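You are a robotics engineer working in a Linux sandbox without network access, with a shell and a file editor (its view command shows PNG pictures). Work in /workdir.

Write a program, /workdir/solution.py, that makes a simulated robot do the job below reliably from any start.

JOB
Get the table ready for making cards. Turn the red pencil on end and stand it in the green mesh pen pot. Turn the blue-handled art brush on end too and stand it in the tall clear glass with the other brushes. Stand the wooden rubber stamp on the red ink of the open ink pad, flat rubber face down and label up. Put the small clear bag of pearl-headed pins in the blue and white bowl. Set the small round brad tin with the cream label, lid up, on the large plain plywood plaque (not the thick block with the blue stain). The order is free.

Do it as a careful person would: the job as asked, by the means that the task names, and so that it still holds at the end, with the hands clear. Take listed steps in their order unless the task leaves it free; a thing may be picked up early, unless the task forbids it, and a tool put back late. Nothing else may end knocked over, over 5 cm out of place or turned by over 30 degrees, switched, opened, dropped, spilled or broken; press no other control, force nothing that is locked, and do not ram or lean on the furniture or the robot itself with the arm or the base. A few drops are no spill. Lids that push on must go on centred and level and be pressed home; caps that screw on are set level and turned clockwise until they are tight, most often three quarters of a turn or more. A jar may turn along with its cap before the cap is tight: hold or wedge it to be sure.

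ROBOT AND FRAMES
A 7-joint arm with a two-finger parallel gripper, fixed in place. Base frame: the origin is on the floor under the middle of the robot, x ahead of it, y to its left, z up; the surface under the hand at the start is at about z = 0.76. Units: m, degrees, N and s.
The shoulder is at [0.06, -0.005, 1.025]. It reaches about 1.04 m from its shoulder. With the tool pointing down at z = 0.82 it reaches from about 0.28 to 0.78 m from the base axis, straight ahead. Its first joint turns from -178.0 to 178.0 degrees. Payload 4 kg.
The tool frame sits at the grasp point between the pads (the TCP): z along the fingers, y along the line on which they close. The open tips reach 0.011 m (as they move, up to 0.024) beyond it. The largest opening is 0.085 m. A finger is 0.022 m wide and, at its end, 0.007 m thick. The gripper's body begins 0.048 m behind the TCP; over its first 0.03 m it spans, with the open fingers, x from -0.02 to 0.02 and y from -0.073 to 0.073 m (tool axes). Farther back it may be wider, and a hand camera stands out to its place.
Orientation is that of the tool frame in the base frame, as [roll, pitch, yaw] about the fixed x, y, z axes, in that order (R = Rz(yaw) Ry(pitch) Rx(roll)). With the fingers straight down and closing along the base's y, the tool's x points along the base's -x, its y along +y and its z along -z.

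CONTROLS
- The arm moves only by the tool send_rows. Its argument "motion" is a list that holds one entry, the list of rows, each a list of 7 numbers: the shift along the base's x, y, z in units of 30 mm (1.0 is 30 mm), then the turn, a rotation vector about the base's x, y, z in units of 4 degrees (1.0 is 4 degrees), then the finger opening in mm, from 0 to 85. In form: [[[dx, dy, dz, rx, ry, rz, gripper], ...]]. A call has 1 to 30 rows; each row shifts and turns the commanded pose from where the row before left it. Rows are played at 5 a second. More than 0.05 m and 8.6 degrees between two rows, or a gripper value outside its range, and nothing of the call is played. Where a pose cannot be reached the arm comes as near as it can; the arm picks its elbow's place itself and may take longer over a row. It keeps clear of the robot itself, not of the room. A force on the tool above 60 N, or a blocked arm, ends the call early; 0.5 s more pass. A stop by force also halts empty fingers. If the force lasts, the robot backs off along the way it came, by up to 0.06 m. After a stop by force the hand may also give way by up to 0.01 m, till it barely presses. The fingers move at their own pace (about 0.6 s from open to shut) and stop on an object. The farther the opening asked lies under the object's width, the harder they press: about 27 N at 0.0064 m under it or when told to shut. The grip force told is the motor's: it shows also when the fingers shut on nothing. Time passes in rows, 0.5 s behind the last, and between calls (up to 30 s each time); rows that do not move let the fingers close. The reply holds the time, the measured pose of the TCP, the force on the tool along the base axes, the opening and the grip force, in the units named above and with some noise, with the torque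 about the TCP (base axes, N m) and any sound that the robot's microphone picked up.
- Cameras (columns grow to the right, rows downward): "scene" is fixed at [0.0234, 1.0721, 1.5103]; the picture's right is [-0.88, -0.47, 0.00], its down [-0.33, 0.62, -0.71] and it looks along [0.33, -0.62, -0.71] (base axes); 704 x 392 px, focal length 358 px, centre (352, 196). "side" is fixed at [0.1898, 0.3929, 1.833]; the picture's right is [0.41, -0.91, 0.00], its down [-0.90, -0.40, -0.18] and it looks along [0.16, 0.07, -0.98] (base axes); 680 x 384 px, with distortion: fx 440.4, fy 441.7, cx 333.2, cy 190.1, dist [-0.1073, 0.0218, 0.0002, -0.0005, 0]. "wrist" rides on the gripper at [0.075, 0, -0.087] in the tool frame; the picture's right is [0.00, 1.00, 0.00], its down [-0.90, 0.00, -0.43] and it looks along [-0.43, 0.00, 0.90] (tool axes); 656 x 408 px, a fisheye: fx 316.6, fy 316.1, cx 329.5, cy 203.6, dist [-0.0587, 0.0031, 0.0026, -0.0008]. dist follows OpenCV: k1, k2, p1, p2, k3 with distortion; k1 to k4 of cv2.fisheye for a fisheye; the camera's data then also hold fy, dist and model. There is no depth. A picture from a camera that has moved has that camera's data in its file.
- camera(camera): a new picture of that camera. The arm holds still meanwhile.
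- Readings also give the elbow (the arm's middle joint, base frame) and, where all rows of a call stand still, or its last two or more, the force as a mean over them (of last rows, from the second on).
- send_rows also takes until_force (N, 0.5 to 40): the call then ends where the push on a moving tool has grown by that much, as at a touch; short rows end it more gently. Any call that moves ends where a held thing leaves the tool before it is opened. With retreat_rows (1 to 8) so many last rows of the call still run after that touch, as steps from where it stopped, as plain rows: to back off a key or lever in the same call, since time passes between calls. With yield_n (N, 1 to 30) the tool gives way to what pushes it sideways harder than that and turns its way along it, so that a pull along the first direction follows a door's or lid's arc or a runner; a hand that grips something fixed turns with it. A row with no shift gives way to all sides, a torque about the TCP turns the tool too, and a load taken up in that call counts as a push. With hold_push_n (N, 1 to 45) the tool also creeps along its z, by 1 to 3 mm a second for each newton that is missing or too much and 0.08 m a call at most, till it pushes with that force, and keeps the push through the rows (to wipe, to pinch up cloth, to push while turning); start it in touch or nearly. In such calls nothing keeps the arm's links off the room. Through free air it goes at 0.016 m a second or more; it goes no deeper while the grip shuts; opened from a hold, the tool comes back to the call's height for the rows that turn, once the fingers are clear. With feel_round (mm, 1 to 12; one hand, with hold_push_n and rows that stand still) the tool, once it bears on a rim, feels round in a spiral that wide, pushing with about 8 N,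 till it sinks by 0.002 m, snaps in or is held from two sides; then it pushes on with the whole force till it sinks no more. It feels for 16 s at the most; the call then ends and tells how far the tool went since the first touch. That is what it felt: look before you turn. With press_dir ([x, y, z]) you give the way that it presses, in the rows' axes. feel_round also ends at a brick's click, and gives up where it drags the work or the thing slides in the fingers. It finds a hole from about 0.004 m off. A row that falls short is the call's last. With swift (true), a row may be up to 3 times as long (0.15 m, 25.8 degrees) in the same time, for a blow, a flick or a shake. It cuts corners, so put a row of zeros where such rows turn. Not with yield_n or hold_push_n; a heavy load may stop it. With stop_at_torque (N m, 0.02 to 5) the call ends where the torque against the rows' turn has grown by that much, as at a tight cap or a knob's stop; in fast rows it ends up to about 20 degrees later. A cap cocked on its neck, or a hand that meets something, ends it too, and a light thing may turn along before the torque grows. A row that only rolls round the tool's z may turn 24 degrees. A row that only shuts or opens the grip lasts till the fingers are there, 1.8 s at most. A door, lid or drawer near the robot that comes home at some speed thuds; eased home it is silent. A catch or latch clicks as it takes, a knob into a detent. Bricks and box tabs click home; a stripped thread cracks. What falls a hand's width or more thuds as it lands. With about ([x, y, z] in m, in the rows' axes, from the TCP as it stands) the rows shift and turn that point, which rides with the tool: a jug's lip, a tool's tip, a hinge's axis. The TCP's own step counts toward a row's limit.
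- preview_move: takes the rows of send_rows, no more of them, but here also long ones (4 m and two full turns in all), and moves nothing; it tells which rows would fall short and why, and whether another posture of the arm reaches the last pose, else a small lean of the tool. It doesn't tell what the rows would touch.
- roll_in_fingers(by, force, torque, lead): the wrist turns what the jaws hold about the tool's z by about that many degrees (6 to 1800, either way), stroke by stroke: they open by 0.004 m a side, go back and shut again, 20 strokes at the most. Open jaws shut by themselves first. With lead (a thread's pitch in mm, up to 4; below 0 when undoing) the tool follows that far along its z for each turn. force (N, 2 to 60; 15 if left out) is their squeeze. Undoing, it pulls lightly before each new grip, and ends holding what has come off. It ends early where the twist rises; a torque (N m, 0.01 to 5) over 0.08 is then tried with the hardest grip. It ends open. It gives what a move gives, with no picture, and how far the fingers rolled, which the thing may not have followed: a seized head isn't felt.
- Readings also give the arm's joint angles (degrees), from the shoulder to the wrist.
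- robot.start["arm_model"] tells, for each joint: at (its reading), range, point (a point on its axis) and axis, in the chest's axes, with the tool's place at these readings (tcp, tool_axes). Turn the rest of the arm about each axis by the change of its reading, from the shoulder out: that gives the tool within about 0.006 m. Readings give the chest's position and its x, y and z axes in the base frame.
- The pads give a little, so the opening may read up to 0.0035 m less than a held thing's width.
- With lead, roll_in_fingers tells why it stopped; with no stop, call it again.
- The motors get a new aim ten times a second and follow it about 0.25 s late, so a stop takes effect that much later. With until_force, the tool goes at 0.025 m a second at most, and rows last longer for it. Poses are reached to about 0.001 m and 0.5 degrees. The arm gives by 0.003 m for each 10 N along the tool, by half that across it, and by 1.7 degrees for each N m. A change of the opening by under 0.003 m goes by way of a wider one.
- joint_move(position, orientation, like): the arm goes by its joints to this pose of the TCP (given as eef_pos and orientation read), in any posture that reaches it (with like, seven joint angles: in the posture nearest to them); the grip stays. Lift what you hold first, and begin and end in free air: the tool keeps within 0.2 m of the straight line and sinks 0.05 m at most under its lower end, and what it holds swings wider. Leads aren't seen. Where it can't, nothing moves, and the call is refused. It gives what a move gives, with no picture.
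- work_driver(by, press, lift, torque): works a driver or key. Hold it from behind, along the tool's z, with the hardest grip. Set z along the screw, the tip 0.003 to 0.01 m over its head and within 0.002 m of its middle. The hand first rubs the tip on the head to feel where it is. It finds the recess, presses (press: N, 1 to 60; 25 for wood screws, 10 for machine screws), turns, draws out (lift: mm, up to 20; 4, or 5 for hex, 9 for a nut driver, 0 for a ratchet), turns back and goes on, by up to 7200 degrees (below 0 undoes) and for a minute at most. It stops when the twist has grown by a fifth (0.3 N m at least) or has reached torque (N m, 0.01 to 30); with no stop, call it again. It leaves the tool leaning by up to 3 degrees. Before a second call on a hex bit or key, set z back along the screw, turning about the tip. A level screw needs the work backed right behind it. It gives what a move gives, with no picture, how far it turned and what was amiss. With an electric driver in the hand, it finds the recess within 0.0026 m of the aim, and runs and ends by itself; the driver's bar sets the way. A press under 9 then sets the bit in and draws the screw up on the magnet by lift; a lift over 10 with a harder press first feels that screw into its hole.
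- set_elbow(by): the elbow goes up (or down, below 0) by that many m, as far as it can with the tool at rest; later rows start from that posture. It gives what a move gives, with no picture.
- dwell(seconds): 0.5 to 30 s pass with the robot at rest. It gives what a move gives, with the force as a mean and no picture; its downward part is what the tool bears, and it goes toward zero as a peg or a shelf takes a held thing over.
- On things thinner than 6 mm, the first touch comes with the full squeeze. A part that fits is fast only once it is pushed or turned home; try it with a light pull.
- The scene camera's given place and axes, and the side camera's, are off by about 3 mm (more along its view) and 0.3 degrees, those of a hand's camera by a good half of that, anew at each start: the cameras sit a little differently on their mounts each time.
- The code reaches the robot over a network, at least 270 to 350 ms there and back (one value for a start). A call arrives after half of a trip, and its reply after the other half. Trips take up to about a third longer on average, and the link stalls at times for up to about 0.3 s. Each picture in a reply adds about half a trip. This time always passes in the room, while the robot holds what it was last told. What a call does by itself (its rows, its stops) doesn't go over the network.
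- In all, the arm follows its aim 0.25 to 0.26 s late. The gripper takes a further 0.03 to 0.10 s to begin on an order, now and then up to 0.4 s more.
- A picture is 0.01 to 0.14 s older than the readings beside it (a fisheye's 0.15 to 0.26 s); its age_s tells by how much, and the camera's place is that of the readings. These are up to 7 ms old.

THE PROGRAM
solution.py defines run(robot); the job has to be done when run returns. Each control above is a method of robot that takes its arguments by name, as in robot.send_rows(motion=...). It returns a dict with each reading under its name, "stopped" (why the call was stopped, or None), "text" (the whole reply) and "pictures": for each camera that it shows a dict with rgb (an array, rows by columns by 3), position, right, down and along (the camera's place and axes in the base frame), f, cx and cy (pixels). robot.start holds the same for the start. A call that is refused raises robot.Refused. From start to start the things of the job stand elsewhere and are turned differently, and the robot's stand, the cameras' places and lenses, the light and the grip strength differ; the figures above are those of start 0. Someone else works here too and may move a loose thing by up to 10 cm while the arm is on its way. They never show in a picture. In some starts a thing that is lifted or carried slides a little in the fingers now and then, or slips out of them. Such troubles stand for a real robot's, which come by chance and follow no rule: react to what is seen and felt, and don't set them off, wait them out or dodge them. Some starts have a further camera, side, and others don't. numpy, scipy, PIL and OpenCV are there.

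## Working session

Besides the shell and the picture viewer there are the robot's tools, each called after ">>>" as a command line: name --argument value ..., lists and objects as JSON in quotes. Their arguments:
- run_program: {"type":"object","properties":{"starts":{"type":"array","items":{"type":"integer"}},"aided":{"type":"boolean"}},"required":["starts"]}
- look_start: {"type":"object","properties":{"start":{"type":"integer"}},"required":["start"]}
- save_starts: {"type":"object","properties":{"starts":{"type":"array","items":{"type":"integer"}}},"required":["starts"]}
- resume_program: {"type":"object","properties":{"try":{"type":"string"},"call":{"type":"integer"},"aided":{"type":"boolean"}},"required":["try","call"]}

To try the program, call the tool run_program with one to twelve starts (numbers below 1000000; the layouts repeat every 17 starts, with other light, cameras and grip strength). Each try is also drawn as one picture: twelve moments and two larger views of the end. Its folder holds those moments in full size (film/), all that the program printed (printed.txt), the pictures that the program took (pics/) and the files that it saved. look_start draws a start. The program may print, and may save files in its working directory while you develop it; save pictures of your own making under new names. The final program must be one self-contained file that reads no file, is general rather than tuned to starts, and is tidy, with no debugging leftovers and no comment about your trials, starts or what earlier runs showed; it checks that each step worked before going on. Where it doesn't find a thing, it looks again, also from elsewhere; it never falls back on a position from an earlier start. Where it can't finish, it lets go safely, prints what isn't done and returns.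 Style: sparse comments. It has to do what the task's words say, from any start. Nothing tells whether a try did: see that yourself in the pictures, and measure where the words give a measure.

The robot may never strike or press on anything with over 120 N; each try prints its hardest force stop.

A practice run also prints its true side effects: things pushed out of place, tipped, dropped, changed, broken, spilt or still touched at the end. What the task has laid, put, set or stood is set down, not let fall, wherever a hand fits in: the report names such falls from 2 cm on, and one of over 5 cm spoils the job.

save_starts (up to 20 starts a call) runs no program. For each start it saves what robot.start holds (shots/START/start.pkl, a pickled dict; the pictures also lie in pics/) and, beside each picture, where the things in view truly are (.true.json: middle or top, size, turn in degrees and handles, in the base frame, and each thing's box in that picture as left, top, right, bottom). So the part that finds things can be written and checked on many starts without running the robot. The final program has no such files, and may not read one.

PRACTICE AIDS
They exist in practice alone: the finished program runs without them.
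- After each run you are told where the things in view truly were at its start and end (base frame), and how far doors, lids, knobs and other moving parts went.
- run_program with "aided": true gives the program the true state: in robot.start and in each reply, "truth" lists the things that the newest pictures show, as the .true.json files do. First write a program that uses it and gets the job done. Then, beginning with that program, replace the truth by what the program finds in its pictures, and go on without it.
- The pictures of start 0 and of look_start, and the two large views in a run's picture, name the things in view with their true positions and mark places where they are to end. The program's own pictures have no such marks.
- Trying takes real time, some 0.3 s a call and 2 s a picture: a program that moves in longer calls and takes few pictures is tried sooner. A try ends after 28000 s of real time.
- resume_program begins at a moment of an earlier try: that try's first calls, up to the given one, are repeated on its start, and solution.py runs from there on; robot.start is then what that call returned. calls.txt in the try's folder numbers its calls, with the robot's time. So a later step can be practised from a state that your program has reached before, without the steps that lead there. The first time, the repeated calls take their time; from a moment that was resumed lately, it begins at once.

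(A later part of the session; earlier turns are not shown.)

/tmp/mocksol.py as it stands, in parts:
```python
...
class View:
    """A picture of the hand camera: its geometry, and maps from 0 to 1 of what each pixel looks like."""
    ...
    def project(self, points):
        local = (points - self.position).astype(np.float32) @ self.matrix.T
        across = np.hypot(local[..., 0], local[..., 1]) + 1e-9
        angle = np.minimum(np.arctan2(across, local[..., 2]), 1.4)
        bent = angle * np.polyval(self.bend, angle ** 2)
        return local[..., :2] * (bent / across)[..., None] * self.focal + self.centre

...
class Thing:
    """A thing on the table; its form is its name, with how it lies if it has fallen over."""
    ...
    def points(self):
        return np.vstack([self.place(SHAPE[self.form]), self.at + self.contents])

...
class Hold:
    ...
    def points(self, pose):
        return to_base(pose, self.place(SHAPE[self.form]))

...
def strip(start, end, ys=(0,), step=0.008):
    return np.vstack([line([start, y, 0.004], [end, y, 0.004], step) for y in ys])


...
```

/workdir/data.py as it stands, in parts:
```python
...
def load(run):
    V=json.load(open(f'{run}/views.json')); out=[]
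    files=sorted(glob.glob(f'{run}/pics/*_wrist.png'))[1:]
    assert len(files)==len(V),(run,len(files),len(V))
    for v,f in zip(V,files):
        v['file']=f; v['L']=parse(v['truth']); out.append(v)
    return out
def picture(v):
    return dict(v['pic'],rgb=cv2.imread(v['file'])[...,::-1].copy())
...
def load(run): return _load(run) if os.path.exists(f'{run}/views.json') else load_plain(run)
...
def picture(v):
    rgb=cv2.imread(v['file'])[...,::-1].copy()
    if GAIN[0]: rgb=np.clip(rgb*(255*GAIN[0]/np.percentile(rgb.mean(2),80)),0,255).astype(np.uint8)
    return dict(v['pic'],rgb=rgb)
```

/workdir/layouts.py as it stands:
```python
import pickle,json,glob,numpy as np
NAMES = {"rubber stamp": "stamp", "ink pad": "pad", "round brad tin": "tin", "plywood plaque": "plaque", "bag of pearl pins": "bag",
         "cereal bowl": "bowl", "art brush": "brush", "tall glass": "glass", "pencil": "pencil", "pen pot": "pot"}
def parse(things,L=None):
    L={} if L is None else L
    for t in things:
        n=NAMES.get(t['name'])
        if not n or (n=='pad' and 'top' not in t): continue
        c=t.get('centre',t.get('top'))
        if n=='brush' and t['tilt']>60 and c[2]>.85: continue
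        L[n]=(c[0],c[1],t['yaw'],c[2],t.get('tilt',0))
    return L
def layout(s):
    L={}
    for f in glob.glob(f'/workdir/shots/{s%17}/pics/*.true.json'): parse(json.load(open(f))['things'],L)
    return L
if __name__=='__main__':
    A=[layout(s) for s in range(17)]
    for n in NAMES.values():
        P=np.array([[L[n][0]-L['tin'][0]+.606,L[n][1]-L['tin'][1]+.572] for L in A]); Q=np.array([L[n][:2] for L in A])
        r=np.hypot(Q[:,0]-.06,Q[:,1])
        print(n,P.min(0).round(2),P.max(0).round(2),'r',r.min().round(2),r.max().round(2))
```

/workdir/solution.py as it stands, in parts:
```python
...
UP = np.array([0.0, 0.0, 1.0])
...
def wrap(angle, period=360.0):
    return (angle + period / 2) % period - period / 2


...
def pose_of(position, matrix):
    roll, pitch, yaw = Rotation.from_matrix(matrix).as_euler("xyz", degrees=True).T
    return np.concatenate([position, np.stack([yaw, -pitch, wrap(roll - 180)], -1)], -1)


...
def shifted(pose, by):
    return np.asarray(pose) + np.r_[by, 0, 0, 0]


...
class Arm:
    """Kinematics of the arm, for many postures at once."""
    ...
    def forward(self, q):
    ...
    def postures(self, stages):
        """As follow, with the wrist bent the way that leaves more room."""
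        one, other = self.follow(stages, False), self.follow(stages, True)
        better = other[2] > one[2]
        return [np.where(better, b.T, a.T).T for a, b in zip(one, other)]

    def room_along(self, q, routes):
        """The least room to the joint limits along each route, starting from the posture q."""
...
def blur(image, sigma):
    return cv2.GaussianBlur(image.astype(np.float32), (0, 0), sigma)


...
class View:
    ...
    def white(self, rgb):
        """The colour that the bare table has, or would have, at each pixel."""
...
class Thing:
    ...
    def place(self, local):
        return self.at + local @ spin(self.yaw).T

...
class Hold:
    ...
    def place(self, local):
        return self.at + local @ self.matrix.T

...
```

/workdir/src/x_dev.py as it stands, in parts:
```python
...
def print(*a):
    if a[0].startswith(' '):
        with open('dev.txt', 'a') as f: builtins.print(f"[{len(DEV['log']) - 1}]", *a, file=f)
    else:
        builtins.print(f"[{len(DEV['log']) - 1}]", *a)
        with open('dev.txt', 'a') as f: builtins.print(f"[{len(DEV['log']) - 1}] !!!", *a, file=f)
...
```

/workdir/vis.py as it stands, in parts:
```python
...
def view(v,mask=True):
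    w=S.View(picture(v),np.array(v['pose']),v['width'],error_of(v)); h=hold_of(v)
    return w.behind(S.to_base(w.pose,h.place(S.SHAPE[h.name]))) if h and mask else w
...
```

>>> run_program --starts '[314,315,317,318,319,320,321,322]' --aided false

```text
start 314: the program ran to its end; ended at 1816 s after 2161 calls; force stops 0; side effects: none; picture: runs/023_start314/film.png
truly, at the start (base frame, m): pencil middle [0.296, 0.193, 0.764], turned -117.0 degrees; pen pot middle [0.493, 0.244, 0.809], turned 91.0 degrees; art brush middle [0.394, 0.212, 0.765], turned -97.0 degrees; tall glass middle [0.619, 0.107, 0.835], turned 105.0 degrees; rubber stamp middle [0.479, 0.105, 0.774], turned 94.0 degrees; ink pad top [0.649, 0.222, 0.774], turned -94.0 degrees; bag of pearl pins middle [0.599, 0.368, 0.783], turned 159.0 degrees; cereal bowl middle [0.26, 0.756, 0.79], turned 147.0 degrees; round brad tin middle [0.606, 0.472, 0.769], turned -138.0 degrees; plywood plaque middle [0.275, 0.505, 0.764], turned -170.0 degrees; art brush middle [0.608, 0.09, 0.884], turned -161.0 degrees; art brush middle [0.6, 0.116, 0.886], turned 154.0 degrees; art brush middle [0.608, 0.125, 0.886], turned 123.0 degrees; cream mount board middle [0.5, 0.0, 0.761], turned -81.0 degrees; grey mount board middle [0.595, 0.0, 0.761], turned -97.0 degrees; plywood tag middle [0.5, -0.26, 0.762], turned -109.0 degrees
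truly, at the end (base frame, m): pencil middle [0.52, 0.26, 0.849], turned -150.0 degrees; pen pot middle [0.493, 0.244, 0.809], turned 91.0 degrees; art brush middle [0.633, 0.092, 0.885], turned -60.0 degrees; tall glass middle [0.619, 0.107, 0.835], turned 105.0 degrees; rubber stamp middle [0.65, 0.22, 0.788], turned -88.0 degrees; ink pad top [0.649, 0.221, 0.774], turned -94.0 degrees; bag of pearl pins middle [0.261, 0.756, 0.804], turned 163.0 degrees; cereal bowl middle [0.26, 0.756, 0.79], turned 147.0 degrees; round brad tin middle [0.274, 0.505, 0.778], turned -112.0 degrees; plywood plaque middle [0.275, 0.505, 0.764], turned -170.0 degrees; art brush middle [0.608, 0.125, 0.886], turned 123.0 degrees; art brush middle [0.6, 0.116, 0.886], turned 154.0 degrees; art brush middle [0.608, 0.09, 0.884], turned -161.0 degrees; ink pad middle [0.685, 0.219, 0.768], turned -94.0 degrees; mount board gift tag middle [0.78, 0.12, 0.761], turned -62.0 degrees; leather offcut middle [0.701, 0.029, 0.761], turned -70.0 degrees
truly, parts that move: right chest buckle turns from 170 (shut) to 0 (open) degrees: 22 at the start, 22 to 22 on the way, 22 at the end; charm organiser right clip turns from 0 (shut) to 100 (open) degrees: -0 at the start, -0 to -0 on the way, -0 at the end; charm organiser left clip turns from 0 (shut) to 100 (open) degrees: -0 at the start, -0 to -0 on the way, -0 at the end; press lever turns from 0 (shut) to 95 (open) degrees: -0 at the start, -0 to -0 on the way, -0 at the end
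 1, 6 at its end (1 is at the shoulder); short by 0.004 m and 1.0 degrees)
joints allow a turn about the tool's z of: [120.0, -230.0]
chest position: [-0.0, 0.0001, 1.0247]
chest axes: [[1.0, 0.0, 0.0], [0.0, 1.0, 0.0], [0.0, 0.0, 1.0]]
[47] DBG 21 [   0.6605    0.0619    1.1328 -121.1593  -34.8      -0.2   ] [  0.6423   0.085    0.9953 -75.8    -36.      -4.1   ] time_s: 366.3
eef_pos: [0.6423, 0.085, 0.9953]
orientation: [175.9, 36.0, -75.8]
ft_force: [-0.2, -0.7, 0.0]
moment: [-0.01, 0.02, 0.03]
grip_width: 0.0069
grasp_force: 33.5
joint angles: [-175.4, -59.3, -129.0, 39.9, -69.3, 117.6, -56.5]
elbow: [0.42, 0.0455, 1.2353]
out of reach, approached as far as the arm can: row 2 (row 2: joint 1, 6 at its end (1 is at the shoulder); short by 0.012 m and 0.0 degrees)
joints allow a turn about the tool's z of: [110.0, -230.0]
chest position: [-0.0, 0.0001, 1.0247]
chest axes: [[1.0, 0.0, 0.0], [0.0, 1.0, 0.0], [0.0, 0.0, 1.0]]
[47] brush: the arm fell short
[47] brush: the arm finds no clear way
[47] DBG 3 [  0.6517   0.0605   1.0496 -75.8    -36.      -4.    ] [  0.644    0.0795   0.9884 -75.9    -35.8     -4.    ] time_s: 433.4
eef_pos: [0.644, 0.0795, 0.9884]
orientation: [176.0, 35.8, -75.9]
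ft_force: [-1.2, 0.8, -0.8]
moment: [0.06, 0.03, 0.01]
grip_width: 0.0241
grasp_force: 0.0
joint angles: [-175.7, -59.9, -128.3, 40.1, -69.7, 117.4, -55.6]
elbow: [0.4245, 0.0413, 1.2325]
out of reach, approached as far as the arm can: row 1 (row 1: joint 1, 6 at its end (1 is at the shoulder); short by 0.007 m and 0.0 degrees)
joints allow a turn about the tool's z of: [120.0, -230.0]
chest position: [-0.0, 0.0001, 1.0247]
chest axes: [[1.0, 0.0, 0.0], [0.0, 1.0, 0.0], [0.0, 0.0, 1.0]]
[47] brush: the arm finds no clear way
[47] brush: the arm finds no clear way
[47] brush: the arm finds no clear way
[47] brush: the arm finds no clear way
[47] brush: the arm finds no clear way
[47] pencil: the arm finds no clear way
[47] pencil: the arm finds no clear way
[47] pencil: the arm finds no clear way
[47] pencil: the arm finds no clear way
[47] pencil: the arm finds no clear way
[47] pencil: the arm finds no clear way
[47] pencil: the arm finds no clear way
[47] pencil: the arm finds no clear way
[47] pencil: the arm finds no clear way
[83] brush: not found: brush
[101] brush: not found: brush
[119] brush: not found: brush
[149] brush: not found: brush
[167] brush: not found: brush
[185] brush: not found: brush
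[188] Not done: the brush is not in its place at the glass.

start 315: the program ran to its end; ended at 516 s after 242 calls; force stops 0; side effects: none; picture: runs/023_start315/film.png
truly, at the start (base frame, m): pencil middle [0.285, 0.442, 0.764], turned 152.0 degrees; pen pot middle [0.579, 0.441, 0.809], turned 169.0 degrees; art brush middle [0.458, 0.313, 0.765], turned 83.0 degrees; tall glass middle [0.725, 0.232, 0.835], turned -129.0 degrees; rubber stamp middle [0.527, 0.26, 0.774], turned -150.0 degrees; ink pad top [0.831, 0.347, 0.774], turned 91.0 degrees; bag of pearl pins middle [0.459, 0.629, 0.783], turned 33.0 degrees; cereal bowl middle [0.339, 0.78, 0.79], turned -17.0 degrees; round brad tin middle [0.656, 0.572, 0.769], turned -138.0 degrees; plywood plaque middle [0.3, 0.594, 0.764], turned 36.0 degrees
truly, at the end (base frame, m): pencil middle [0.601, 0.463, 0.849], turned -137.0 degrees; pen pot middle [0.579, 0.441, 0.809], turned 170.0 degrees; art brush middle [0.714, 0.25, 0.886], turned 113.0 degrees; tall glass middle [0.725, 0.232, 0.835], turned -129.0 degrees; rubber stamp middle [0.831, 0.345, 0.788], turned 78.0 degrees; ink pad top [0.832, 0.347, 0.774], turned 91.0 degrees; bag of pearl pins middle [0.339, 0.782, 0.804], turned -25.0 degrees; cereal bowl middle [0.339, 0.78, 0.79], turned -17.0 degrees; round brad tin middle [0.301, 0.594, 0.778], turned -114.0 degrees; plywood plaque middle [0.3, 0.594, 0.764], turned 36.0 degrees; art brush middle [0.745, 0.233, 0.884], turned -35.0 degrees; art brush middle [0.729, 0.211, 0.886], turned -80.0 degrees; art brush middle [0.717, 0.212, 0.886], turned -111.0 degrees; ink pad middle [0.796, 0.347, 0.768], turned 91.0 degrees; yarn pompom middle [0.854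, 0.572, 0.917], turned -91.0 degrees; right chest handle middle [0.905, 0.55, 0.895], turned to 70.0 degrees (shut -50.0, open 78.0)
truly, parts that move: charm organiser right clip turns from 0 (shut) to 100 (open) degrees: -0 at the start, -0 to -0 on the way, -0 at the end; right chest handle turns from -50 (shut) to 78 (open) degrees: 70 at the start, 70 to 70 on the way, 70 at the end
[24] bag: things have been moved
[64] All five things are in their places.

start 317: the program ran to its end; ended at 468 s after 241 calls; force stops 0; side effects: none; picture: runs/023_start317/film.png
truly, at the start (base frame, m): pencil middle [0.293, 0.147, 0.764], turned -3.0 degrees; pen pot middle [0.52, 0.41, 0.809], turned -90.0 degrees; art brush middle [0.349, 0.281, 0.765], turned -80.0 degrees; tall glass middle [0.605, 0.18, 0.835], turned 64.0 degrees; rubber stamp middle [0.493, 0.264, 0.774], turned 38.0 degrees; ink pad top [0.713, 0.334, 0.774], turned 88.0 degrees; bag of pearl pins middle [0.48, 0.505, 0.783], turned 108.0 degrees; cereal bowl middle [0.332, 0.766, 0.79], turned 73.0 degrees; round brad tin middle [0.656, 0.522, 0.769], turned -138.0 degrees; plywood plaque middle [0.306, 0.524, 0.764], turned -122.0 degrees; art brush middle [0.596, 0.2, 0.886], turned 113.0 degrees; art brush middle [0.586, 0.174, 0.884], turned 158.0 degrees; art brush middle [0.608, 0.201, 0.886], turned 82.0 degrees
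truly, at the end (base frame, m): pencil middle [0.523, 0.394, 0.836], turned -66.0 degrees; pen pot middle [0.52, 0.41, 0.809], turned -90.0 degrees; art brush middle [0.618, 0.163, 0.886], turned -52.0 degrees; tall glass middle [0.605, 0.18, 0.835], turned 64.0 degrees; rubber stamp middle [0.713, 0.333, 0.788], turned 88.0 degrees; ink pad top [0.713, 0.334, 0.774], turned 88.0 degrees; bag of pearl pins middle [0.333, 0.767, 0.804], turned -18.0 degrees; cereal bowl middle [0.332, 0.766, 0.79], turned 73.0 degrees; round brad tin middle [0.306, 0.523, 0.778], turned -114.0 degrees; plywood plaque middle [0.306, 0.524, 0.764], turned -122.0 degrees; art brush middle [0.608, 0.201, 0.886], turned 82.0 degrees; art brush middle [0.596, 0.2, 0.886], turned 113.0 degrees; art brush middle [0.586, 0.174, 0.884], turned 158.0 degrees; ink pad middle [0.677, 0.335, 0.768], turned 88.0 degrees; yarn pompom middle [0.853, 0.522, 0.917], turned -91.0 degrees; mount board gift tag middle [0.83, 0.17, 0.761], turned -62.0 degrees
truly, parts that move: charm organiser right clip turns from 0 (shut) to 100 (open) degrees: -0 at the start, -0 to -0 on the way, -0 at the end
[56] pencil: a move was stopped (stopped in row 1: the held thing left the tool; the commanded pose is now the measured one)
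[62] All five things are in their places.

start 318: the program ran to its end; ended at 576 s after 303 calls; force stops 0; side effects: none; picture: runs/023_start318/film.png
truly, at the start (base frame, m): pencil middle [0.278, 0.171, 0.764], turned -106.0 degrees; pen pot middle [0.535, 0.406, 0.809], turned 162.0 degrees; art brush middle [0.467, 0.295, 0.765], turned 3.0 degrees; tall glass middle [0.677, 0.106, 0.835], turned 180.0 degrees; rubber stamp middle [0.556, 0.191, 0.774], turned 50.0 degrees; ink pad top [0.804, 0.25, 0.774], turned -12.0 degrees; bag of pearl pins middle [0.516, 0.612, 0.783], turned 130.0 degrees; cereal bowl middle [0.319, 0.619, 0.79], turned -19.0 degrees; round brad tin middle [0.656, 0.472, 0.769], turned -138.0 degrees; plywood plaque middle [0.423, 0.458, 0.764], turned 99.0 degrees; art brush middle [0.657, 0.1, 0.886], turned -162.0 degrees; art brush middle [0.663, 0.089, 0.886], turned -131.0 degrees; art brush middle [0.69, 0.091, 0.884], turned -86.0 degrees; cream mount board middle [0.55, 0.0, 0.761], turned -81.0 degrees
truly, at the end (base frame, m): pencil middle [0.559, 0.427, 0.849], turned -149.0 degrees; pen pot middle [0.535, 0.406, 0.809], turned 162.0 degrees; art brush middle [0.684, 0.125, 0.886], turned 71.0 degrees; tall glass middle [0.677, 0.106, 0.835], turned 180.0 degrees; rubber stamp middle [0.803, 0.25, 0.788], turned -11.0 degrees; ink pad top [0.804, 0.25, 0.774], turned -12.0 degrees; bag of pearl pins middle [0.322, 0.62, 0.804], turned 159.0 degrees; cereal bowl middle [0.319, 0.619, 0.79], turned -19.0 degrees; round brad tin middle [0.422, 0.458, 0.778], turned -140.0 degrees; plywood plaque middle [0.423, 0.458, 0.764], turned 99.0 degrees; art brush middle [0.69, 0.091, 0.884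], turned -86.0 degrees; art brush middle [0.657, 0.1, 0.886], turned -162.0 degrees; art brush middle [0.663, 0.089, 0.886], turned -131.0 degrees; ink pad middle [0.811, 0.286, 0.768], turned -12.0 degrees; mount board gift tag middle [0.83, 0.12, 0.761], turned -62.0 degrees; leather tag middle [0.9, 0.155, 0.761], turned -12.0 degrees
truly, parts that move: charm organiser right clip turns from 0 (shut) to 100 (open) degrees: -0 at the start, -0 to -0 on the way, -0 at the end
[36] brush: a move was stopped (stopped in row 11: the held thing left the tool; the commanded pose is now the measured one)
[48] brush: the brush has slipped out of the fingers
[48] brush: a move was stopped (stopped in row 1: the held thing left the tool; the commanded pose is now the measured one)
[82] All five things are in their places.

start 319: the program ran to its end; ended at 453 s after 227 calls; force stops 0; side effects: none; picture: runs/023_start319/film.png
truly, at the start (base frame, m): pencil middle [0.247, 0.327, 0.764], turned -82.0 degrees; pen pot middle [0.506, 0.34, 0.809], turned 60.0 degrees; art brush middle [0.389, 0.229, 0.765], turned 89.0 degrees; tall glass middle [0.46, 0.112, 0.835], turned -7.0 degrees; rubber stamp middle [0.568, 0.175, 0.774], turned -180.0 degrees; ink pad top [0.711, 0.25, 0.774], turned -33.0 degrees; bag of pearl pins middle [0.431, 0.507, 0.783], turned 27.0 degrees; cereal bowl middle [0.335, 0.666, 0.79], turned 62.0 degrees; round brad tin middle [0.606, 0.472, 0.769], turned -138.0 degrees; plywood plaque middle [0.303, 0.478, 0.764], turned -177.0 degrees; art brush middle [0.448, 0.128, 0.884], turned 87.0 degrees; art brush middle [0.476, 0.126, 0.886], turned 42.0 degrees
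truly, at the end (base frame, m): pencil middle [0.533, 0.355, 0.849], turned -162.0 degrees; pen pot middle [0.506, 0.34, 0.809], turned 60.0 degrees; art brush middle [0.45, 0.093, 0.886], turned -118.0 degrees; tall glass middle [0.46, 0.112, 0.835], turned -7.0 degrees; rubber stamp middle [0.711, 0.249, 0.788], turned -32.0 degrees; ink pad top [0.71, 0.251, 0.774], turned -33.0 degrees; bag of pearl pins middle [0.334, 0.665, 0.804], turned -25.0 degrees; cereal bowl middle [0.335, 0.665, 0.79], turned 62.0 degrees; round brad tin middle [0.303, 0.477, 0.778], turned -116.0 degrees; plywood plaque middle [0.303, 0.478, 0.764], turned -177.0 degrees; art brush middle [0.476, 0.126, 0.886], turned 42.0 degrees; ink pad middle [0.73, 0.281, 0.768], turned -33.0 degrees; art brush middle [0.481, 0.116, 0.886], turned 11.0 degrees; art brush middle [0.448, 0.128, 0.884], turned 87.0 degrees; mount board gift tag middle [0.78, 0.12, 0.761], turned -62.0 degrees; leather offcut middle [0.701, 0.029, 0.761], turned -70.0 degrees
truly, parts that move: right chest handle turns from -50 (shut) to 78 (open) degrees: 70 at the start, 70 to 70 on the way, 70 at the end; charm organiser right clip turns from 0 (shut) to 100 (open) degrees: -0 at the start, -0 to -0 on the way, -0 at the end
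[61] All five things are in their places.

start 320: the program ran to its end; ended at 444 s after 238 calls; force stops 0; side effects: none; picture: runs/023_start320/film.png
truly, at the start (base frame, m): pencil middle [0.25, 0.199, 0.764], turned 72.0 degrees; pen pot middle [0.479, 0.433, 0.809], turned 147.0 degrees; art brush middle [0.257, 0.388, 0.765], turned -33.0 degrees; tall glass middle [0.556, 0.179, 0.835], turned 67.0 degrees; rubber stamp middle [0.5, 0.324, 0.774], turned 33.0 degrees; ink pad top [0.673, 0.366, 0.774], turned 73.0 degrees; bag of pearl pins middle [0.482, 0.608, 0.783], turned 173.0 degrees; cereal bowl middle [0.296, 0.767, 0.79], turned -168.0 degrees; round brad tin middle [0.606, 0.522, 0.769], turned -138.0 degrees; plywood plaque middle [0.272, 0.565, 0.764], turned 94.0 degrees
truly, at the end (base frame, m): pencil middle [0.5, 0.454, 0.849], turned 48.0 degrees; pen pot middle [0.479, 0.433, 0.809], turned 147.0 degrees; art brush middle [0.564, 0.16, 0.885], turned -76.0 degrees; tall glass middle [0.556, 0.179, 0.835], turned 67.0 degrees; rubber stamp middle [0.673, 0.366, 0.788], turned 73.0 degrees; ink pad top [0.673, 0.366, 0.774], turned 73.0 degrees; bag of pearl pins middle [0.297, 0.767, 0.804], turned 159.0 degrees; cereal bowl middle [0.297, 0.767, 0.79], turned -168.0 degrees; round brad tin middle [0.271, 0.564, 0.778], turned -112.0 degrees; plywood plaque middle [0.272, 0.565, 0.764], turned 94.0 degrees; art brush middle [0.558, 0.2, 0.886], turned 85.0 degrees; art brush middle [0.546, 0.198, 0.886], turned 116.0 degrees; art brush middle [0.537, 0.172, 0.884], turned 162.0 degrees; ink pad middle [0.638, 0.377, 0.768], turned 73.0 degrees; yarn pompom middle [0.804, 0.522, 0.917], turned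 -91.0 degrees; single brad card middle [0.703, 0.518, 0.762], turned -81.0 degrees
truly, parts that move: charm organiser right clip turns from 0 (shut) to 100 (open) degrees: -0 at the start, -0 to -0 on the way, -0 at the end
[24] bag: things have been moved
[64] All five things are in their places.

start 321: the program ran to its end; ended at 573 s after 293 calls; force stops 0; side effects: none; picture: runs/023_start321/film.png
truly, at the start (base frame, m): pencil middle [0.448, 0.346, 0.764], turned -140.0 degrees; pen pot middle [0.618, 0.176, 0.809], turned -164.0 degrees; art brush middle [0.524, 0.008, 0.765], turned 96.0 degrees; tall glass middle [0.704, -0.04, 0.835], turned 85.0 degrees; rubber stamp middle [0.657, 0.079, 0.774], turned -95.0 degrees; ink pad top [0.831, 0.131, 0.774], turned -13.0 degrees; bag of pearl pins middle [0.481, 0.465, 0.783], turned 103.0 degrees; cereal bowl middle [0.411, 0.708, 0.79], turned 133.0 degrees; round brad tin middle [0.706, 0.321, 0.769], turned -138.0 degrees; plywood plaque middle [0.482, 0.183, 0.764], turned -4.0 degrees; art brush middle [0.689, -0.025, 0.886], turned 134.0 degrees; art brush middle [0.7, -0.02, 0.886], turned 103.0 degrees; art brush middle [0.688, -0.052, 0.884], turned 179.0 degrees; cream mount board middle [0.6, -0.15, 0.761], turned -81.0 degrees
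truly, at the end (base frame, m): pencil middle [0.648, 0.179, 0.849], turned 9.0 degrees; pen pot middle [0.618, 0.176, 0.809], turned -164.0 degrees; art brush middle [0.72, -0.055, 0.886], turned -23.0 degrees; tall glass middle [0.704, -0.04, 0.835], turned 85.0 degrees; rubber stamp middle [0.831, 0.132, 0.788], turned 168.0 degrees; ink pad top [0.831, 0.132, 0.774], turned -13.0 degrees; bag of pearl pins middle [0.411, 0.709, 0.803], turned 151.0 degrees; cereal bowl middle [0.411, 0.708, 0.79], turned 132.0 degrees; round brad tin middle [0.48, 0.182, 0.778], turned -141.0 degrees; plywood plaque middle [0.482, 0.183, 0.764], turned -4.0 degrees; art brush middle [0.7, -0.02, 0.886], turned 103.0 degrees; art brush middle [0.689, -0.025, 0.886], turned 134.0 degrees; ink pad middle [0.839, 0.167, 0.768], turned -13.0 degrees; art brush middle [0.688, -0.052, 0.884], turned 176.0 degrees; yarn pompom middle [0.904, 0.321, 0.917], turned -91.0 degrees; right chest handle middle [0.955, 0.3, 0.895], turned to 70.0 degrees (shut -50.0, open 78.0)
truly, parts that move: right chest buckle turns from 170 (shut) to 0 (open) degrees: 22 at the start, 22 to 22 on the way, 22 at the end; right chest handle turns from -50 (shut) to 78 (open) degrees: 70 at the start, 70 to 70 on the way, 70 at the end; charm organiser right clip turns from 0 (shut) to 100 (open) degrees: -0 at the start, -0 to -0 on the way, -0 at the end; charm organiser left clip turns from 0 (shut) to 100 (open) degrees: -0 at the start, -0 to -0 on the way, -0 at the end
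[29] bag: a move was stopped (stopped in row 7: the held thing left the tool; the commanded pose is now the measured one)
[74] All five things are in their places.

start 322: the program ran to its end; ended at 1417 s after 939 calls; force stops 0; side effects: none; picture: runs/023_start322/film.png
truly, at the start (base frame, m): pencil middle [0.301, 0.162, 0.764], turned -99.0 degrees; pen pot middle [0.542, 0.138, 0.809], turned -8.0 degrees; art brush middle [0.34, -0.028, 0.765], turned -169.0 degrees; tall glass middle [0.571, -0.084, 0.835], turned 127.0 degrees; rubber stamp middle [0.562, 0.018, 0.774], turned -49.0 degrees; ink pad top [0.807, 0.076, 0.774], turned 20.0 degrees; bag of pearl pins middle [0.455, 0.268, 0.783], turned -48.0 degrees; cereal bowl middle [0.458, 0.699, 0.79], turned -38.0 degrees; round brad tin middle [0.656, 0.272, 0.769], turned -138.0 degrees; plywood plaque middle [0.331, 0.499, 0.764], turned -9.0 degrees; brad tin lid middle [0.656, 0.272, 0.777], turned -138.0 degrees
truly, at the end (base frame, m): pencil middle [0.573, 0.142, 0.849], turned -173.0 degrees; pen pot middle [0.542, 0.138, 0.809], turned -8.0 degrees; art brush middle [0.589, -0.074, 0.885], turned 33.0 degrees; tall glass middle [0.571, -0.084, 0.835], turned 127.0 degrees; rubber stamp middle [0.807, 0.074, 0.788], turned 21.0 degrees; ink pad top [0.807, 0.076, 0.774], turned 20.0 degrees; bag of pearl pins middle [0.458, 0.697, 0.804], turned -31.0 degrees; cereal bowl middle [0.458, 0.699, 0.79], turned -38.0 degrees; round brad tin middle [0.333, 0.497, 0.778], turned -101.0 degrees; plywood plaque middle [0.331, 0.499, 0.764], turned -9.0 degrees; ink pad middle [0.794, 0.11, 0.768], turned 20.0 degrees; yarn pompom middle [0.854, 0.272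, 0.917], turned -91.0 degrees; right chest handle middle [0.905, 0.25, 0.895], turned to 70.0 degrees (shut -50.0, open 78.0); art brush middle [0.554, -0.072, 0.886], turned 145.0 degrees; art brush middle [0.549, -0.083, 0.886], turned 176.0 degrees; art brush middle [0.567, -0.104, 0.884], turned -139.0 degrees
truly, parts that move: charm organiser right clip turns from 0 (shut) to 100 (open) degrees: -0 at the start, -0 to -0 on the way, -0 at the end; charm organiser left clip turns from 0 (shut) to 100 (open) degrees: -0 at the start, -0 to -0 on the way, -0 at the end; right chest handle turns from -50 (shut) to 78 (open) degrees: 70 at the start, 70 to 70 on the way, 70 at the end; right chest buckle turns from 170 (shut) to 0 (open) degrees: 22 at the start, 22 to 22 on the way, 22 at the end; charm organiser lid turns from 0 (shut) to 165 (open) degrees: -0 at the start, -0 to -0 on the way, -0 at the end; press lever turns from 0 (shut) to 95 (open) degrees: -0 at the start, -0 to -0 on the way, -0 at the end; UV lamp start key slides from 0 (shut) to 3 (open) mm: -0 at the start, -0 to -0 on the way, -0 at the end; UV lamp tray slides from 0 (shut) to 108 (open) mm: 0 at the start, 0 to 0 on the way, 0 at the end
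[45] DBG 8 [  0.602   -0.0623   1.0342  69.9    -37.9      5.7   ] [  0.6016  -0.0629   1.0281  70.     -37.7      5.7   ] time_s: 330.4
eef_pos: [0.6016, -0.0629, 1.0281]
orientation: [-174.3, 37.7, 70.0]
ft_force: [0.0, -0.5, -0.3]
moment: [0.03, -0.03, 0.0]
grip_width: 0.0241
grasp_force: 0.0
joint angles: [175.4, -54.8, 141.4, 42.4, 57.6, 117.7, 54.4]
elbow: [0.4027, -0.0084, 1.272]
out of reach, approached as far as the arm can: row 8 (row 8: joint 1, 6 at its end (1 is at the shoulder); short by 0.007 m and 0.0 degrees)
joints allow a turn about the tool's z of: [230.0, -120.0]
chest position: [-0.0001, -0.0, 1.0249]
chest axes: [[1.0, 0.0, 0.0], [0.0, 1.0, 0.0], [0.0, 0.0, 1.0]]
[45] brush: the arm finds no clear way
[45] brush: the arm finds no clear way
[83] brush: the brush cannot be made out
[88] brush: there is no room to take the brush and bring it to its place
[92] brush: there is no room to take the brush and bring it to its place
[127] brush: the brush cannot be made out
[163] brush: the brush cannot be made out
[169] brush: there is no room to take the brush and bring it to its place
[186] brush: there is no room to take the brush and bring it to its place
[193] brush: there is no room to take the brush and bring it to its place
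[229] brush: the brush cannot be made out
[232] Not done: the brush is not in its place at the glass.
```

```bash
cd /workdir; grep -v "^eef\|^orient\|^ft_\|^moment\|^grip_w\|^grasp\|^chest\|^joints allow\|^elbow" runs/023_start314/dev.txt | cut -c1-210 | sed -n '1,400p' | grep -n "shift\|way\|grip\|swing\|DBG\|!!!\|joint ang\|standing\|landed\|width\|heads" | head -80
```

```text
13:[6]    grip stamp [ 0.481  0.102  0.793 93.613 22.     0.   ] 3.13 65.9
17:[9]      width stamp 0.0322 [ 0.5 -0.3  0.4] tilt 21.7
18:[9]    way [  0.65    0.228   0.807 -87.873  21.7     0.1  ] 3.06 [  32.   65.   -2.   30.   20.   95. -121.]
22:[11]      landed stamp -0.00019874658115859312
28:[14]    grip tin [ 0.607  0.472  0.783 40.786 15.     0.   ] 0.0 134.5
32:[17]      width tin 0.0727 [0.2 0.  2.3] tilt 15.1
33:[17]    way [ 0.275  0.506  0.793 66.952 15.1   -0.3  ] 0.0 [ 40.  37. -41. 104.  42.  38. -36.]
37:[19]      landed tin 0.0003035767254014887
43:[22]    grip bag [  0.594   0.355   0.791 432.922  15.      0.   ] 2.76 182.0
47:[25]      width bag 0.0613 [0.7 0.7 0.5] tilt 15.0
48:[25]    way [ 0.257  0.743  0.814 75.143 15.     0.1  ] 2.56 [ 66.  66. -39.  34.  38.  72. -12.]
52:[27]      landed bag 0.00039806230175531976
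57:[32]      heads [[-0.027, 0.015, 0.22], [-0.016, 0.025, 0.22], [-0.029, -0.023, 0.22]]
59:[33]    grip brush [  0.385   0.13    0.784 443.185  55.      0.   ] 1.92 249.8
64:[36]      width brush 0.0065 [ 0.4 -0.1 -0.1] tilt 54.9
65:[36] !!! brush: a move was stopped (stopped in row 1: the held thing left the tool; the commanded pose is now the measured one)
67:[39]      heads [[-0.026, 0.015, 0.22], [-0.016, 0.025, 0.22], [-0.028, -0.023, 0.22]]
69:[40]    grip brush [ 0.387  0.136  0.784 84.257 55.     0.   ] 1.97 301.4
74:[43]      width brush 0.0069 [-1.   0.5  0.2] tilt 55.2
75:[43]    way [  0.648   0.085   0.966 -76.626 -36.981  -5.951] 1.78 [-165.  -39. -109.   66.  -72.  105.  -82.]
83:[47] !!! DBG 18 [  0.6498   0.0831   0.9713 -76.6261 -36.9805  -5.9509] [  0.6434   0.0838   0.9848 -75.9    -36.      -4.3   ] time_s: 364.9
84:joint angles: [-175.4, -60.0, -129.1, 40.5, -69.1, 116.9, -55.7]
86:[47] !!! DBG 21 [   0.6605    0.0619    1.1328 -121.1593  -34.8      -0.2   ] [  0.6423   0.085    0.9953 -75.8    -36.      -4.1   ] time_s: 366.3
87:joint angles: [-175.4, -59.3, -129.0, 39.9, -69.3, 117.6, -56.5]
89:[47] !!! brush: the arm fell short
90:[47] !!! brush: the arm finds no clear way
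92:[47] !!! DBG 3 [  0.6517   0.0605   1.0496 -75.8    -36.      -4.    ] [  0.644    0.0795   0.9884 -75.9    -35.8     -4.    ] time_s: 433.4
93:joint angles: [-175.7, -59.9, -128.3, 40.1, -69.7, 117.4, -55.6]
95:[47] !!! brush: the arm finds no clear way
96:[47] !!! brush: the arm finds no clear way
97:[47] !!! brush: the arm finds no clear way
98:[47] !!! brush: the arm finds no clear way
99:[47] !!! brush: the arm finds no clear way
100:[47] !!! pencil: the arm finds no clear way
101:[47] !!! pencil: the arm finds no clear way
102:[47] !!! pencil: the arm finds no clear way
103:[47] !!! pencil: the arm finds no clear way
104:[47] !!! pencil: the arm finds no clear way
105:[47] !!! pencil: the arm finds no clear way
106:[47] !!! pencil: the arm finds no clear way
107:[47] !!! pencil: the arm finds no clear way
108:[47] !!! pencil: the arm finds no clear way
110:[52]      swing 1
113:[56]    grip pencil [  0.325   0.252   0.786 243.133  48.      0.   ] 0.24 1109.5
118:[59]      width pencil 0.0074 [-0.1  0.   0.3] tilt 47.9
119:[59]    way [   0.506    0.254    0.915 -142.59   -36.389    0.   ] 0.08 [ -61.   23. -103.  124.   53.   26.  142.]
128:[63]      landed pencil -0.0017493440344971134
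132:[65]      standing pencil 0.64 [[0.026, 0.02, 0.004], [0.028, 0.016, 0.176]]
134:[68]      heads [[-0.026, 0.015, 0.22], [-0.015, 0.025, 0.22], [0.021, -0.028, 0.22], [-0.029, -0.023, 0.22]]
140:[83] !!! brush: not found: brush
142:[86]      heads [[-0.026, 0.014, 0.22], [-0.016, 0.025, 0.22], [0.021, -0.028, 0.22], [-0.028, -0.024, 0.22]]
148:[101] !!! brush: not found: brush
150:[104]      heads [[-0.027, 0.014, 0.22], [-0.016, 0.025, 0.22], [0.021, -0.028, 0.22], [-0.029, -0.023, 0.22]]
155:[116]      swing 1
157:[119] !!! brush: not found: brush
161:[134]      heads [[-0.027, 0.014, 0.22], [-0.016, 0.025, 0.22], [0.02, -0.028, 0.22], [-0.029, -0.024, 0.22]]
167:[149] !!! brush: not found: brush
169:[152]      heads [[-0.026, 0.014, 0.22], [-0.015, 0.025, 0.22], [0.021, -0.028, 0.22], [-0.028, -0.024, 0.22]]
175:[167] !!! brush: not found: brush
177:[170]      heads [[-0.027, 0.014, 0.22], [-0.015, 0.025, 0.22], [0.021, -0.028, 0.22], [-0.029, -0.024, 0.22]]
183:[185] !!! brush: not found: brush
192:[188] !!! Not done: the brush is not in its place at the glass.
```

```bash
cd /workdir; grep -v "^eef\|^orient\|^ft_\|^moment\|^grip_w\|^grasp\|^chest\|^joints allow\|^elbow" runs/023_start322/dev.txt | cut -c1-190 | grep -n "shift\|way\|grip\|swing\|DBG\|!!!\|joint ang\|standing\|landed\|heads\|brush" | head -70
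```

```text
8:[5]      find brush ('brush', [0.338, -0.027, 0.76, 190.204], 1.0, 1.0, 2.05)
13:[6]    grip stamp [  0.561   0.02    0.793 311.314  22.      0.   ] 2.83 56.9
18:[9]    way [ 0.804  0.076  0.807 20.644 22.     0.1  ] 0.44 [ 20.  53.  38.  67. -48.  54.  47.]
22:[11]      landed stamp 0.0003023413781784168
28:[14]    grip tin [ 0.657  0.27   0.783 24.377 15.     0.   ] 0.0 110.7
33:[17]    way [ 0.33   0.498  0.793 61.53  15.    -0.2  ] 0.0 [ 84.  35.  34. 102. -34.  37.  30.]
37:[19]      landed tin 9.648250450200457e-05
43:[22]    grip bag [  0.466   0.276   0.791 406.516  15.      0.   ] 1.98 159.5
48:[25]    way [ 0.459  0.703  0.819 60.398 26.8    0.   ] 2.04 [ 73.  60.  36.  48. -39.  53.  18.]
52:[27]      landed bag -0.0005815053157259831
57:[32]      heads [[-0.03, 0.003, 0.22], [-0.017, -0.033, 0.22], [-0.024, 0.017, 0.22]]
58:[33]      refresh brush ([0.341, -0.029, 0.76, 190.153], 1.0, 1.0, 2.67, 2.9)
59:[33]    shift brush 3.64 [ 0.06 -0.06  0.   30.  ] 0.94
60:[34]      refresh brush ([0.339, -0.029, 0.76, 190.56], 1.0, 1.0, 2.67, 2.1)
61:[35]      refresh brush ([0.337, -0.03, 0.76, 190.204], 1.0, 1.0, 2.66, 2.4)
63:[36]      refresh brush ([0.335, -0.031, 0.76, 191.019], 1.0, 1.0, 1.67, 1.8)
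64:[36]      width brush 0.007 [-0.1  0.3 -0.6] tilt 0.2
66:[36]      landed brush -9.070393988186431e-05
67:[37]      refresh brush ([0.406, -0.086, 0.76, -139.855], 1.0, 1.0, 2.7, 5.9)
68:[37]    grip brush [ 0.343 -0.14   0.784 40.145 55.     0.   ] 1.75 273.9
69:[38]      refresh brush ([0.408, -0.084, 0.76, -138.684], 1.0, 1.0, 2.71, 3.1)
70:[39]      refresh brush ([0.408, -0.085, 0.76, 220.93], 1.0, 1.0, 2.72, 0.8)
72:[40]      refresh brush ([0.408, -0.084, 0.76, 221.236], 1.0, 1.0, 2.67, 0.2)
73:[40]      width brush 0.0068 [-0.7  0.1  0.6] tilt 55.0
74:[40]    way [  0.603  -0.064   0.966  69.942 -37.702   5.835] 1.52 [158. -33. 108.  78.  66.  99.  79.]
75:[41]      brush slide 0.0 0.0 2.81 2.81
77:[42]      brush slide 0.002 0.0 2.77 2.48
79:[43]      brush slide 0.0 0.0 2.58 2.58
83:[44]      landed brush -0.0019039131587608171
85:[45] !!! DBG 8 [  0.602   -0.0623   1.0342  69.9    -37.9      5.7   ] [  0.6016  -0.0629   1.0281  70.     -37.7      5.7   ] time_s: 330.4
86:joint angles: [175.4, -54.8, 141.4, 42.4, 57.6, 117.7, 54.4]
88:[45] !!! brush: the arm finds no clear way
89:[45] !!! brush: the arm finds no clear way
90:[47]      find brush ('brush', [0.984, -0.214, 0.76, 356.968], 0.97, 1.0, 1.18)
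92:[50]      heads [[-0.03, 0.003, 0.22], [0.029, 0.018, 0.22], [-0.024, 0.017, 0.22], [-0.017, -0.033, 0.22]]
93:[51]      refresh brush None
94:[52]      refresh brush None
95:[53]      refresh brush None
96:[53]      swing 2
97:[59]      find brush None
98:[65]      find brush ('brush', [0.987, -0.213, 0.76, 356.472], 0.52, 1.0, 1.08)
99:[66]      refresh brush None
100:[67]      refresh brush None
101:[68]      refresh brush None
102:[74]      find brush None
103:[80]      find brush ('brush', [0.988, -0.212, 0.76, 353.301], 0.53, 1.0, 1.01)
104:[81]      refresh brush None
105:[82]      refresh brush None
106:[83]      refresh brush None
107:[83] !!! brush: the brush cannot be made out
109:[86]      heads [[-0.03, 0.003, 0.22], [0.028, 0.018, 0.22], [-0.017, -0.032, 0.22], [-0.024, 0.017, 0.22]]
110:[87]      refresh brush None
111:[88]      refresh brush ([0.983, -0.21, 0.76, 352.741], 0.43, 1.0, 0.93, 5.5)
112:[88] !!! brush: there is no room to take the brush and bring it to its place
114:[91]      heads [[-0.03, 0.003, 0.22], [0.028, 0.018, 0.22], [-0.017, -0.033, 0.22], [-0.024, 0.017, 0.22]]
115:[92]      refresh brush ([0.98, -0.208, 0.76, 352.027], 0.35, 1.0, 0.9, 3.6)
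116:[92] !!! brush: there is no room to take the brush and bring it to its place
118:[93]    grip pencil [  0.312   0.226   0.786 261.533  48.      0.   ] 0.08 662.0
124:[96]    way [   0.557    0.14     0.916 -171.974  -36.089   -0.3  ] 0.08 [103.  35. 118. 126. 113. -45.  56.]
133:[100]      landed pencil -0.002765388655073031
136:[102]      standing pencil 0.88 [[0.032, 0.008, 0.004], [0.034, 0.004, 0.176]]
138:[103]      standing pencil 0.89 [[0.032, 0.008, 0.004], [0.034, 0.004, 0.176]]
140:[106]      heads [[-0.03, 0.003, 0.22], [0.028, 0.018, 0.22], [-0.024, 0.017, 0.22], [-0.017, -0.032, 0.22]]
141:[107]      refresh brush None
142:[108]      refresh brush None
143:[109]      refresh brush ([0.976, -0.12, 0.76, 3.81], 0.65, 1.0, 1.71, 88.1)
144:[110]      refresh brush None
145:[111]      refresh brush None
146:[112]      refresh brush None
147:[118]      find brush None
```

```bash
cd /workdir; grep -n "watch\|find brush" runs/023_start314/dev.txt | cut -c1-170 | head; echo; cat runs/01[3-7]*/dev.txt runs/023*/dev.txt | grep " way " | python3 -c "
import sys,re,numpy as np
Q=[np.array(l.split('[')[-1].strip(' ]\n').split(),float) for l in sys.stdin]
Q=np.array(Q); print(len(Q)); print(Q[(Q[:,1]<0)|(np.abs(Q[:,0])>110)].astype(int))"; python3 - <<'E'
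import pickle
s=pickle.load(open('shots/0/start.pkl','rb')); print(s['arm_model']['range'])
E
python3 - <<'E'
import json,numpy as np,cv2,sys
sys.path.insert(0,'/workdir')
import data, solution as S
V=data.load('runs/023_start322'); out=[]
for k in (88,109):
    v=V[k]; view=S.View(data.picture(v),np.array(v['pose']),.085,np.zeros(3)); im=cv2.imread(v['file'])
    t=S.Thing('brush',np.array([.983,-.21,.76] if k==88 else [.976,-.12,.76]),353 if k==88 else 4)
    for p in view.project(t.points()[::6]): cv2.circle(im,tuple(int(a) for a in p),2,(255,0,255),-1)
    out.append(im)
cv2.imwrite('v/m322.png',np.hstack(out))
E
```

```text
8:[5]      find brush ('brush', [0.395, 0.214, 0.76, 262.968], 1.0, 1.0, 1.77)
160:[65]      watch brush [0.631 0.108 0.76 ] [ 0.748 -0.007  0.76 ]
168:[77]      find brush None
169:[83]      find brush None
176:[95]      find brush None
177:[101]      find brush None
184:[113]      find brush None
186:[119]      find brush None
188:[125]      find brush None
189:[131]      find brush None

120
[[  59   -4   35  128  -25   16 -144]
 [ 112  -51   38  115   58   85  128]
 [-106  -10 -128  115  -58   37 -102]
 [ 116   38  102  116  -73   46 -126]
 [  51  -21   60  107  -14   68 -111]
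 [ 112  -70   30  106   49   99  169]
 [ 162   -4  126  126   24    4  159]
 [-165  -39 -109   66  -72  105  -82]
 [  45  -18   59  108  -18   70 -105]
 [ 158  -33  108   78   66   99   79]]
[[-175.0, 175.0], [-126.0, 126.0], [-175.0, 175.0], [2.0, 145.0], [-175.0, 175.0], [-117.0, 117.0], [-175.0, 175.0]]
```

View /workdir/v/m322.png

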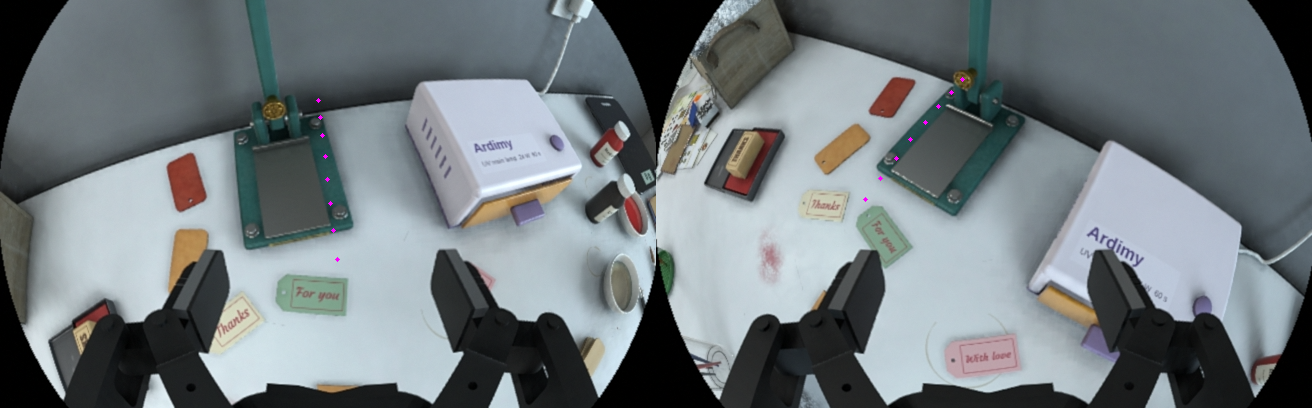

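```bash
cd /workdir; export OMP_NUM_THREADS=1 OPENBLAS_NUM_THREADS=1; cat > t52.py <<'E'
import glob,re,pickle,builtins,numpy as np,solution as S
from solution import *
print=builtins.print
arm=Arm(pickle.load(open('shots/0/start.pkl','rb'))); R=[]
for f in sorted(glob.glob('runs/01[3-7]*/dev.txt')+glob.glob('runs/023*/dev.txt')):
    for l in open(f):
        if ' way [' in l:
            a=re.findall(r'\[([^\]]*)\]',l); last=np.array(a[1].split(),float); q=np.radians(np.array(a[2].split(),float))
            p=pose_of(*arm.forward(q[None])[:2])[0]; last[3]=p[3]+wrap(last[3]-p[3])
            r=arm.room_along(q,[[p,last,shifted(last,.07*UP)]])[0]; ideal=arm.postures(np.array([p,last])[:,None])[2][0]
            now=np.degrees(np.minimum(q-arm.low,arm.high-q)).min()
            R.append((round(r,1),round(now),round(ideal,1),f.split('/')[1],np.degrees(q).round().astype(int).tolist()))
for r in sorted(R)[:16]: print(*r)
E
python3 t52.py; python3 - <<'E'
import numpy as np,cv2,glob,sys
sys.path.insert(0,'/workdir')
import data, solution as S
def stats(v,t,x0,x1):
    view=S.View(data.picture(v),np.array(v['pose']),.085,np.zeros(3)); rgb=S.blur(data.picture(v)['rgb'],.6)+4
    c=np.log(rgb/view.white(rgb)); px=view.project(t.place(S.strip(x0,x1,(-.002,0,.002),.004)))
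    if not((px>5).all() and (px<[650,400]).all()): return None
    m=cv2.remap(c,px[None],None,cv2.INTER_LINEAR)[0]; ti=m[:,2]-m[:,0]; co=m[:,2]-m[:,1]; k=ti>.3
    return (round(float(np.median(co[k]/ti[k])),2),round(float(np.percentile(co[k]/ti[k],10)),2)) if k.sum()>5 else None
out=[]
for run in sorted(glob.glob('runs/013*')+glob.glob('runs/014*')):
    for v in data.load(run)[:6]:
        if 'brush' in v['L']:
            b=v['L']['brush']; s=stats(v,S.Thing('brush',np.array([b[0],b[1],.76]),b[2]),-.05,.05)
            if s: out.append(s)
print(len(out),np.min(out,0),np.median(out,0))
V=data.load('runs/023_start322'); print(stats(V[88],S.Thing('brush',np.array([.983,-.21,.76]),353),-.05,.05),stats(V[109],S.Thing('brush',np.array([.976,-.12,.76]),4),-.05,.05))
E
```

```text
-8.3 15 14.3 013_start236 [-3, 45, 65, 51, -77, 102, -94]
-6.8 15 14.8 023_start321 [-4, 44, 62, 50, -74, 102, -95]
-1.0 10 16.2 023_start314 [-165, -39, -109, 66, -72, 105, -82]
-1.0 13 20.8 014_start268 [162, -4, 126, 126, 24, 4, 159]
-1.0 17 17.0 023_start322 [158, -33, 108, 78, 66, 99, 79]
0.3 39 17.4 014_start267 [40, 24, 2, 70, 34, 78, 100]
0.8 35 12.4 013_start237 [11, 62, 26, 37, -26, 77, 25]
2.1 41 18.4 023_start318 [48, 23, 15, 72, 28, 76, 103]
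4.7 27 15.8 013_start229 [7, 29, 43, 69, -54, 90, -88]
7.2 44 19.5 013_start221 [66, 22, 24, 76, 25, 73, 104]
7.3 34 17.7 013_start237 [1, 22, -30, 78, 46, 83, 88]
10.3 17 25.0 014_start265 [89, 69, 60, 41, 115, -60, -158]
10.4 27 14.2 014_start269 [79, 65, 28, 29, -27, 71, 7]
10.8 25 21.7 014_start261 [16, 29, -48, 70, 56, 92, 86]
11.1 32 18.8 023_start317 [26, 64, 30, 34, -42, 83, 80]
11.2 6 16.8 014_start268 [112, -70, 30, 106, 49, 99, 169]
57 [0.59 0.57] [0.64 0.61]
(-0.13, -0.15) (-0.11, -0.13)
```

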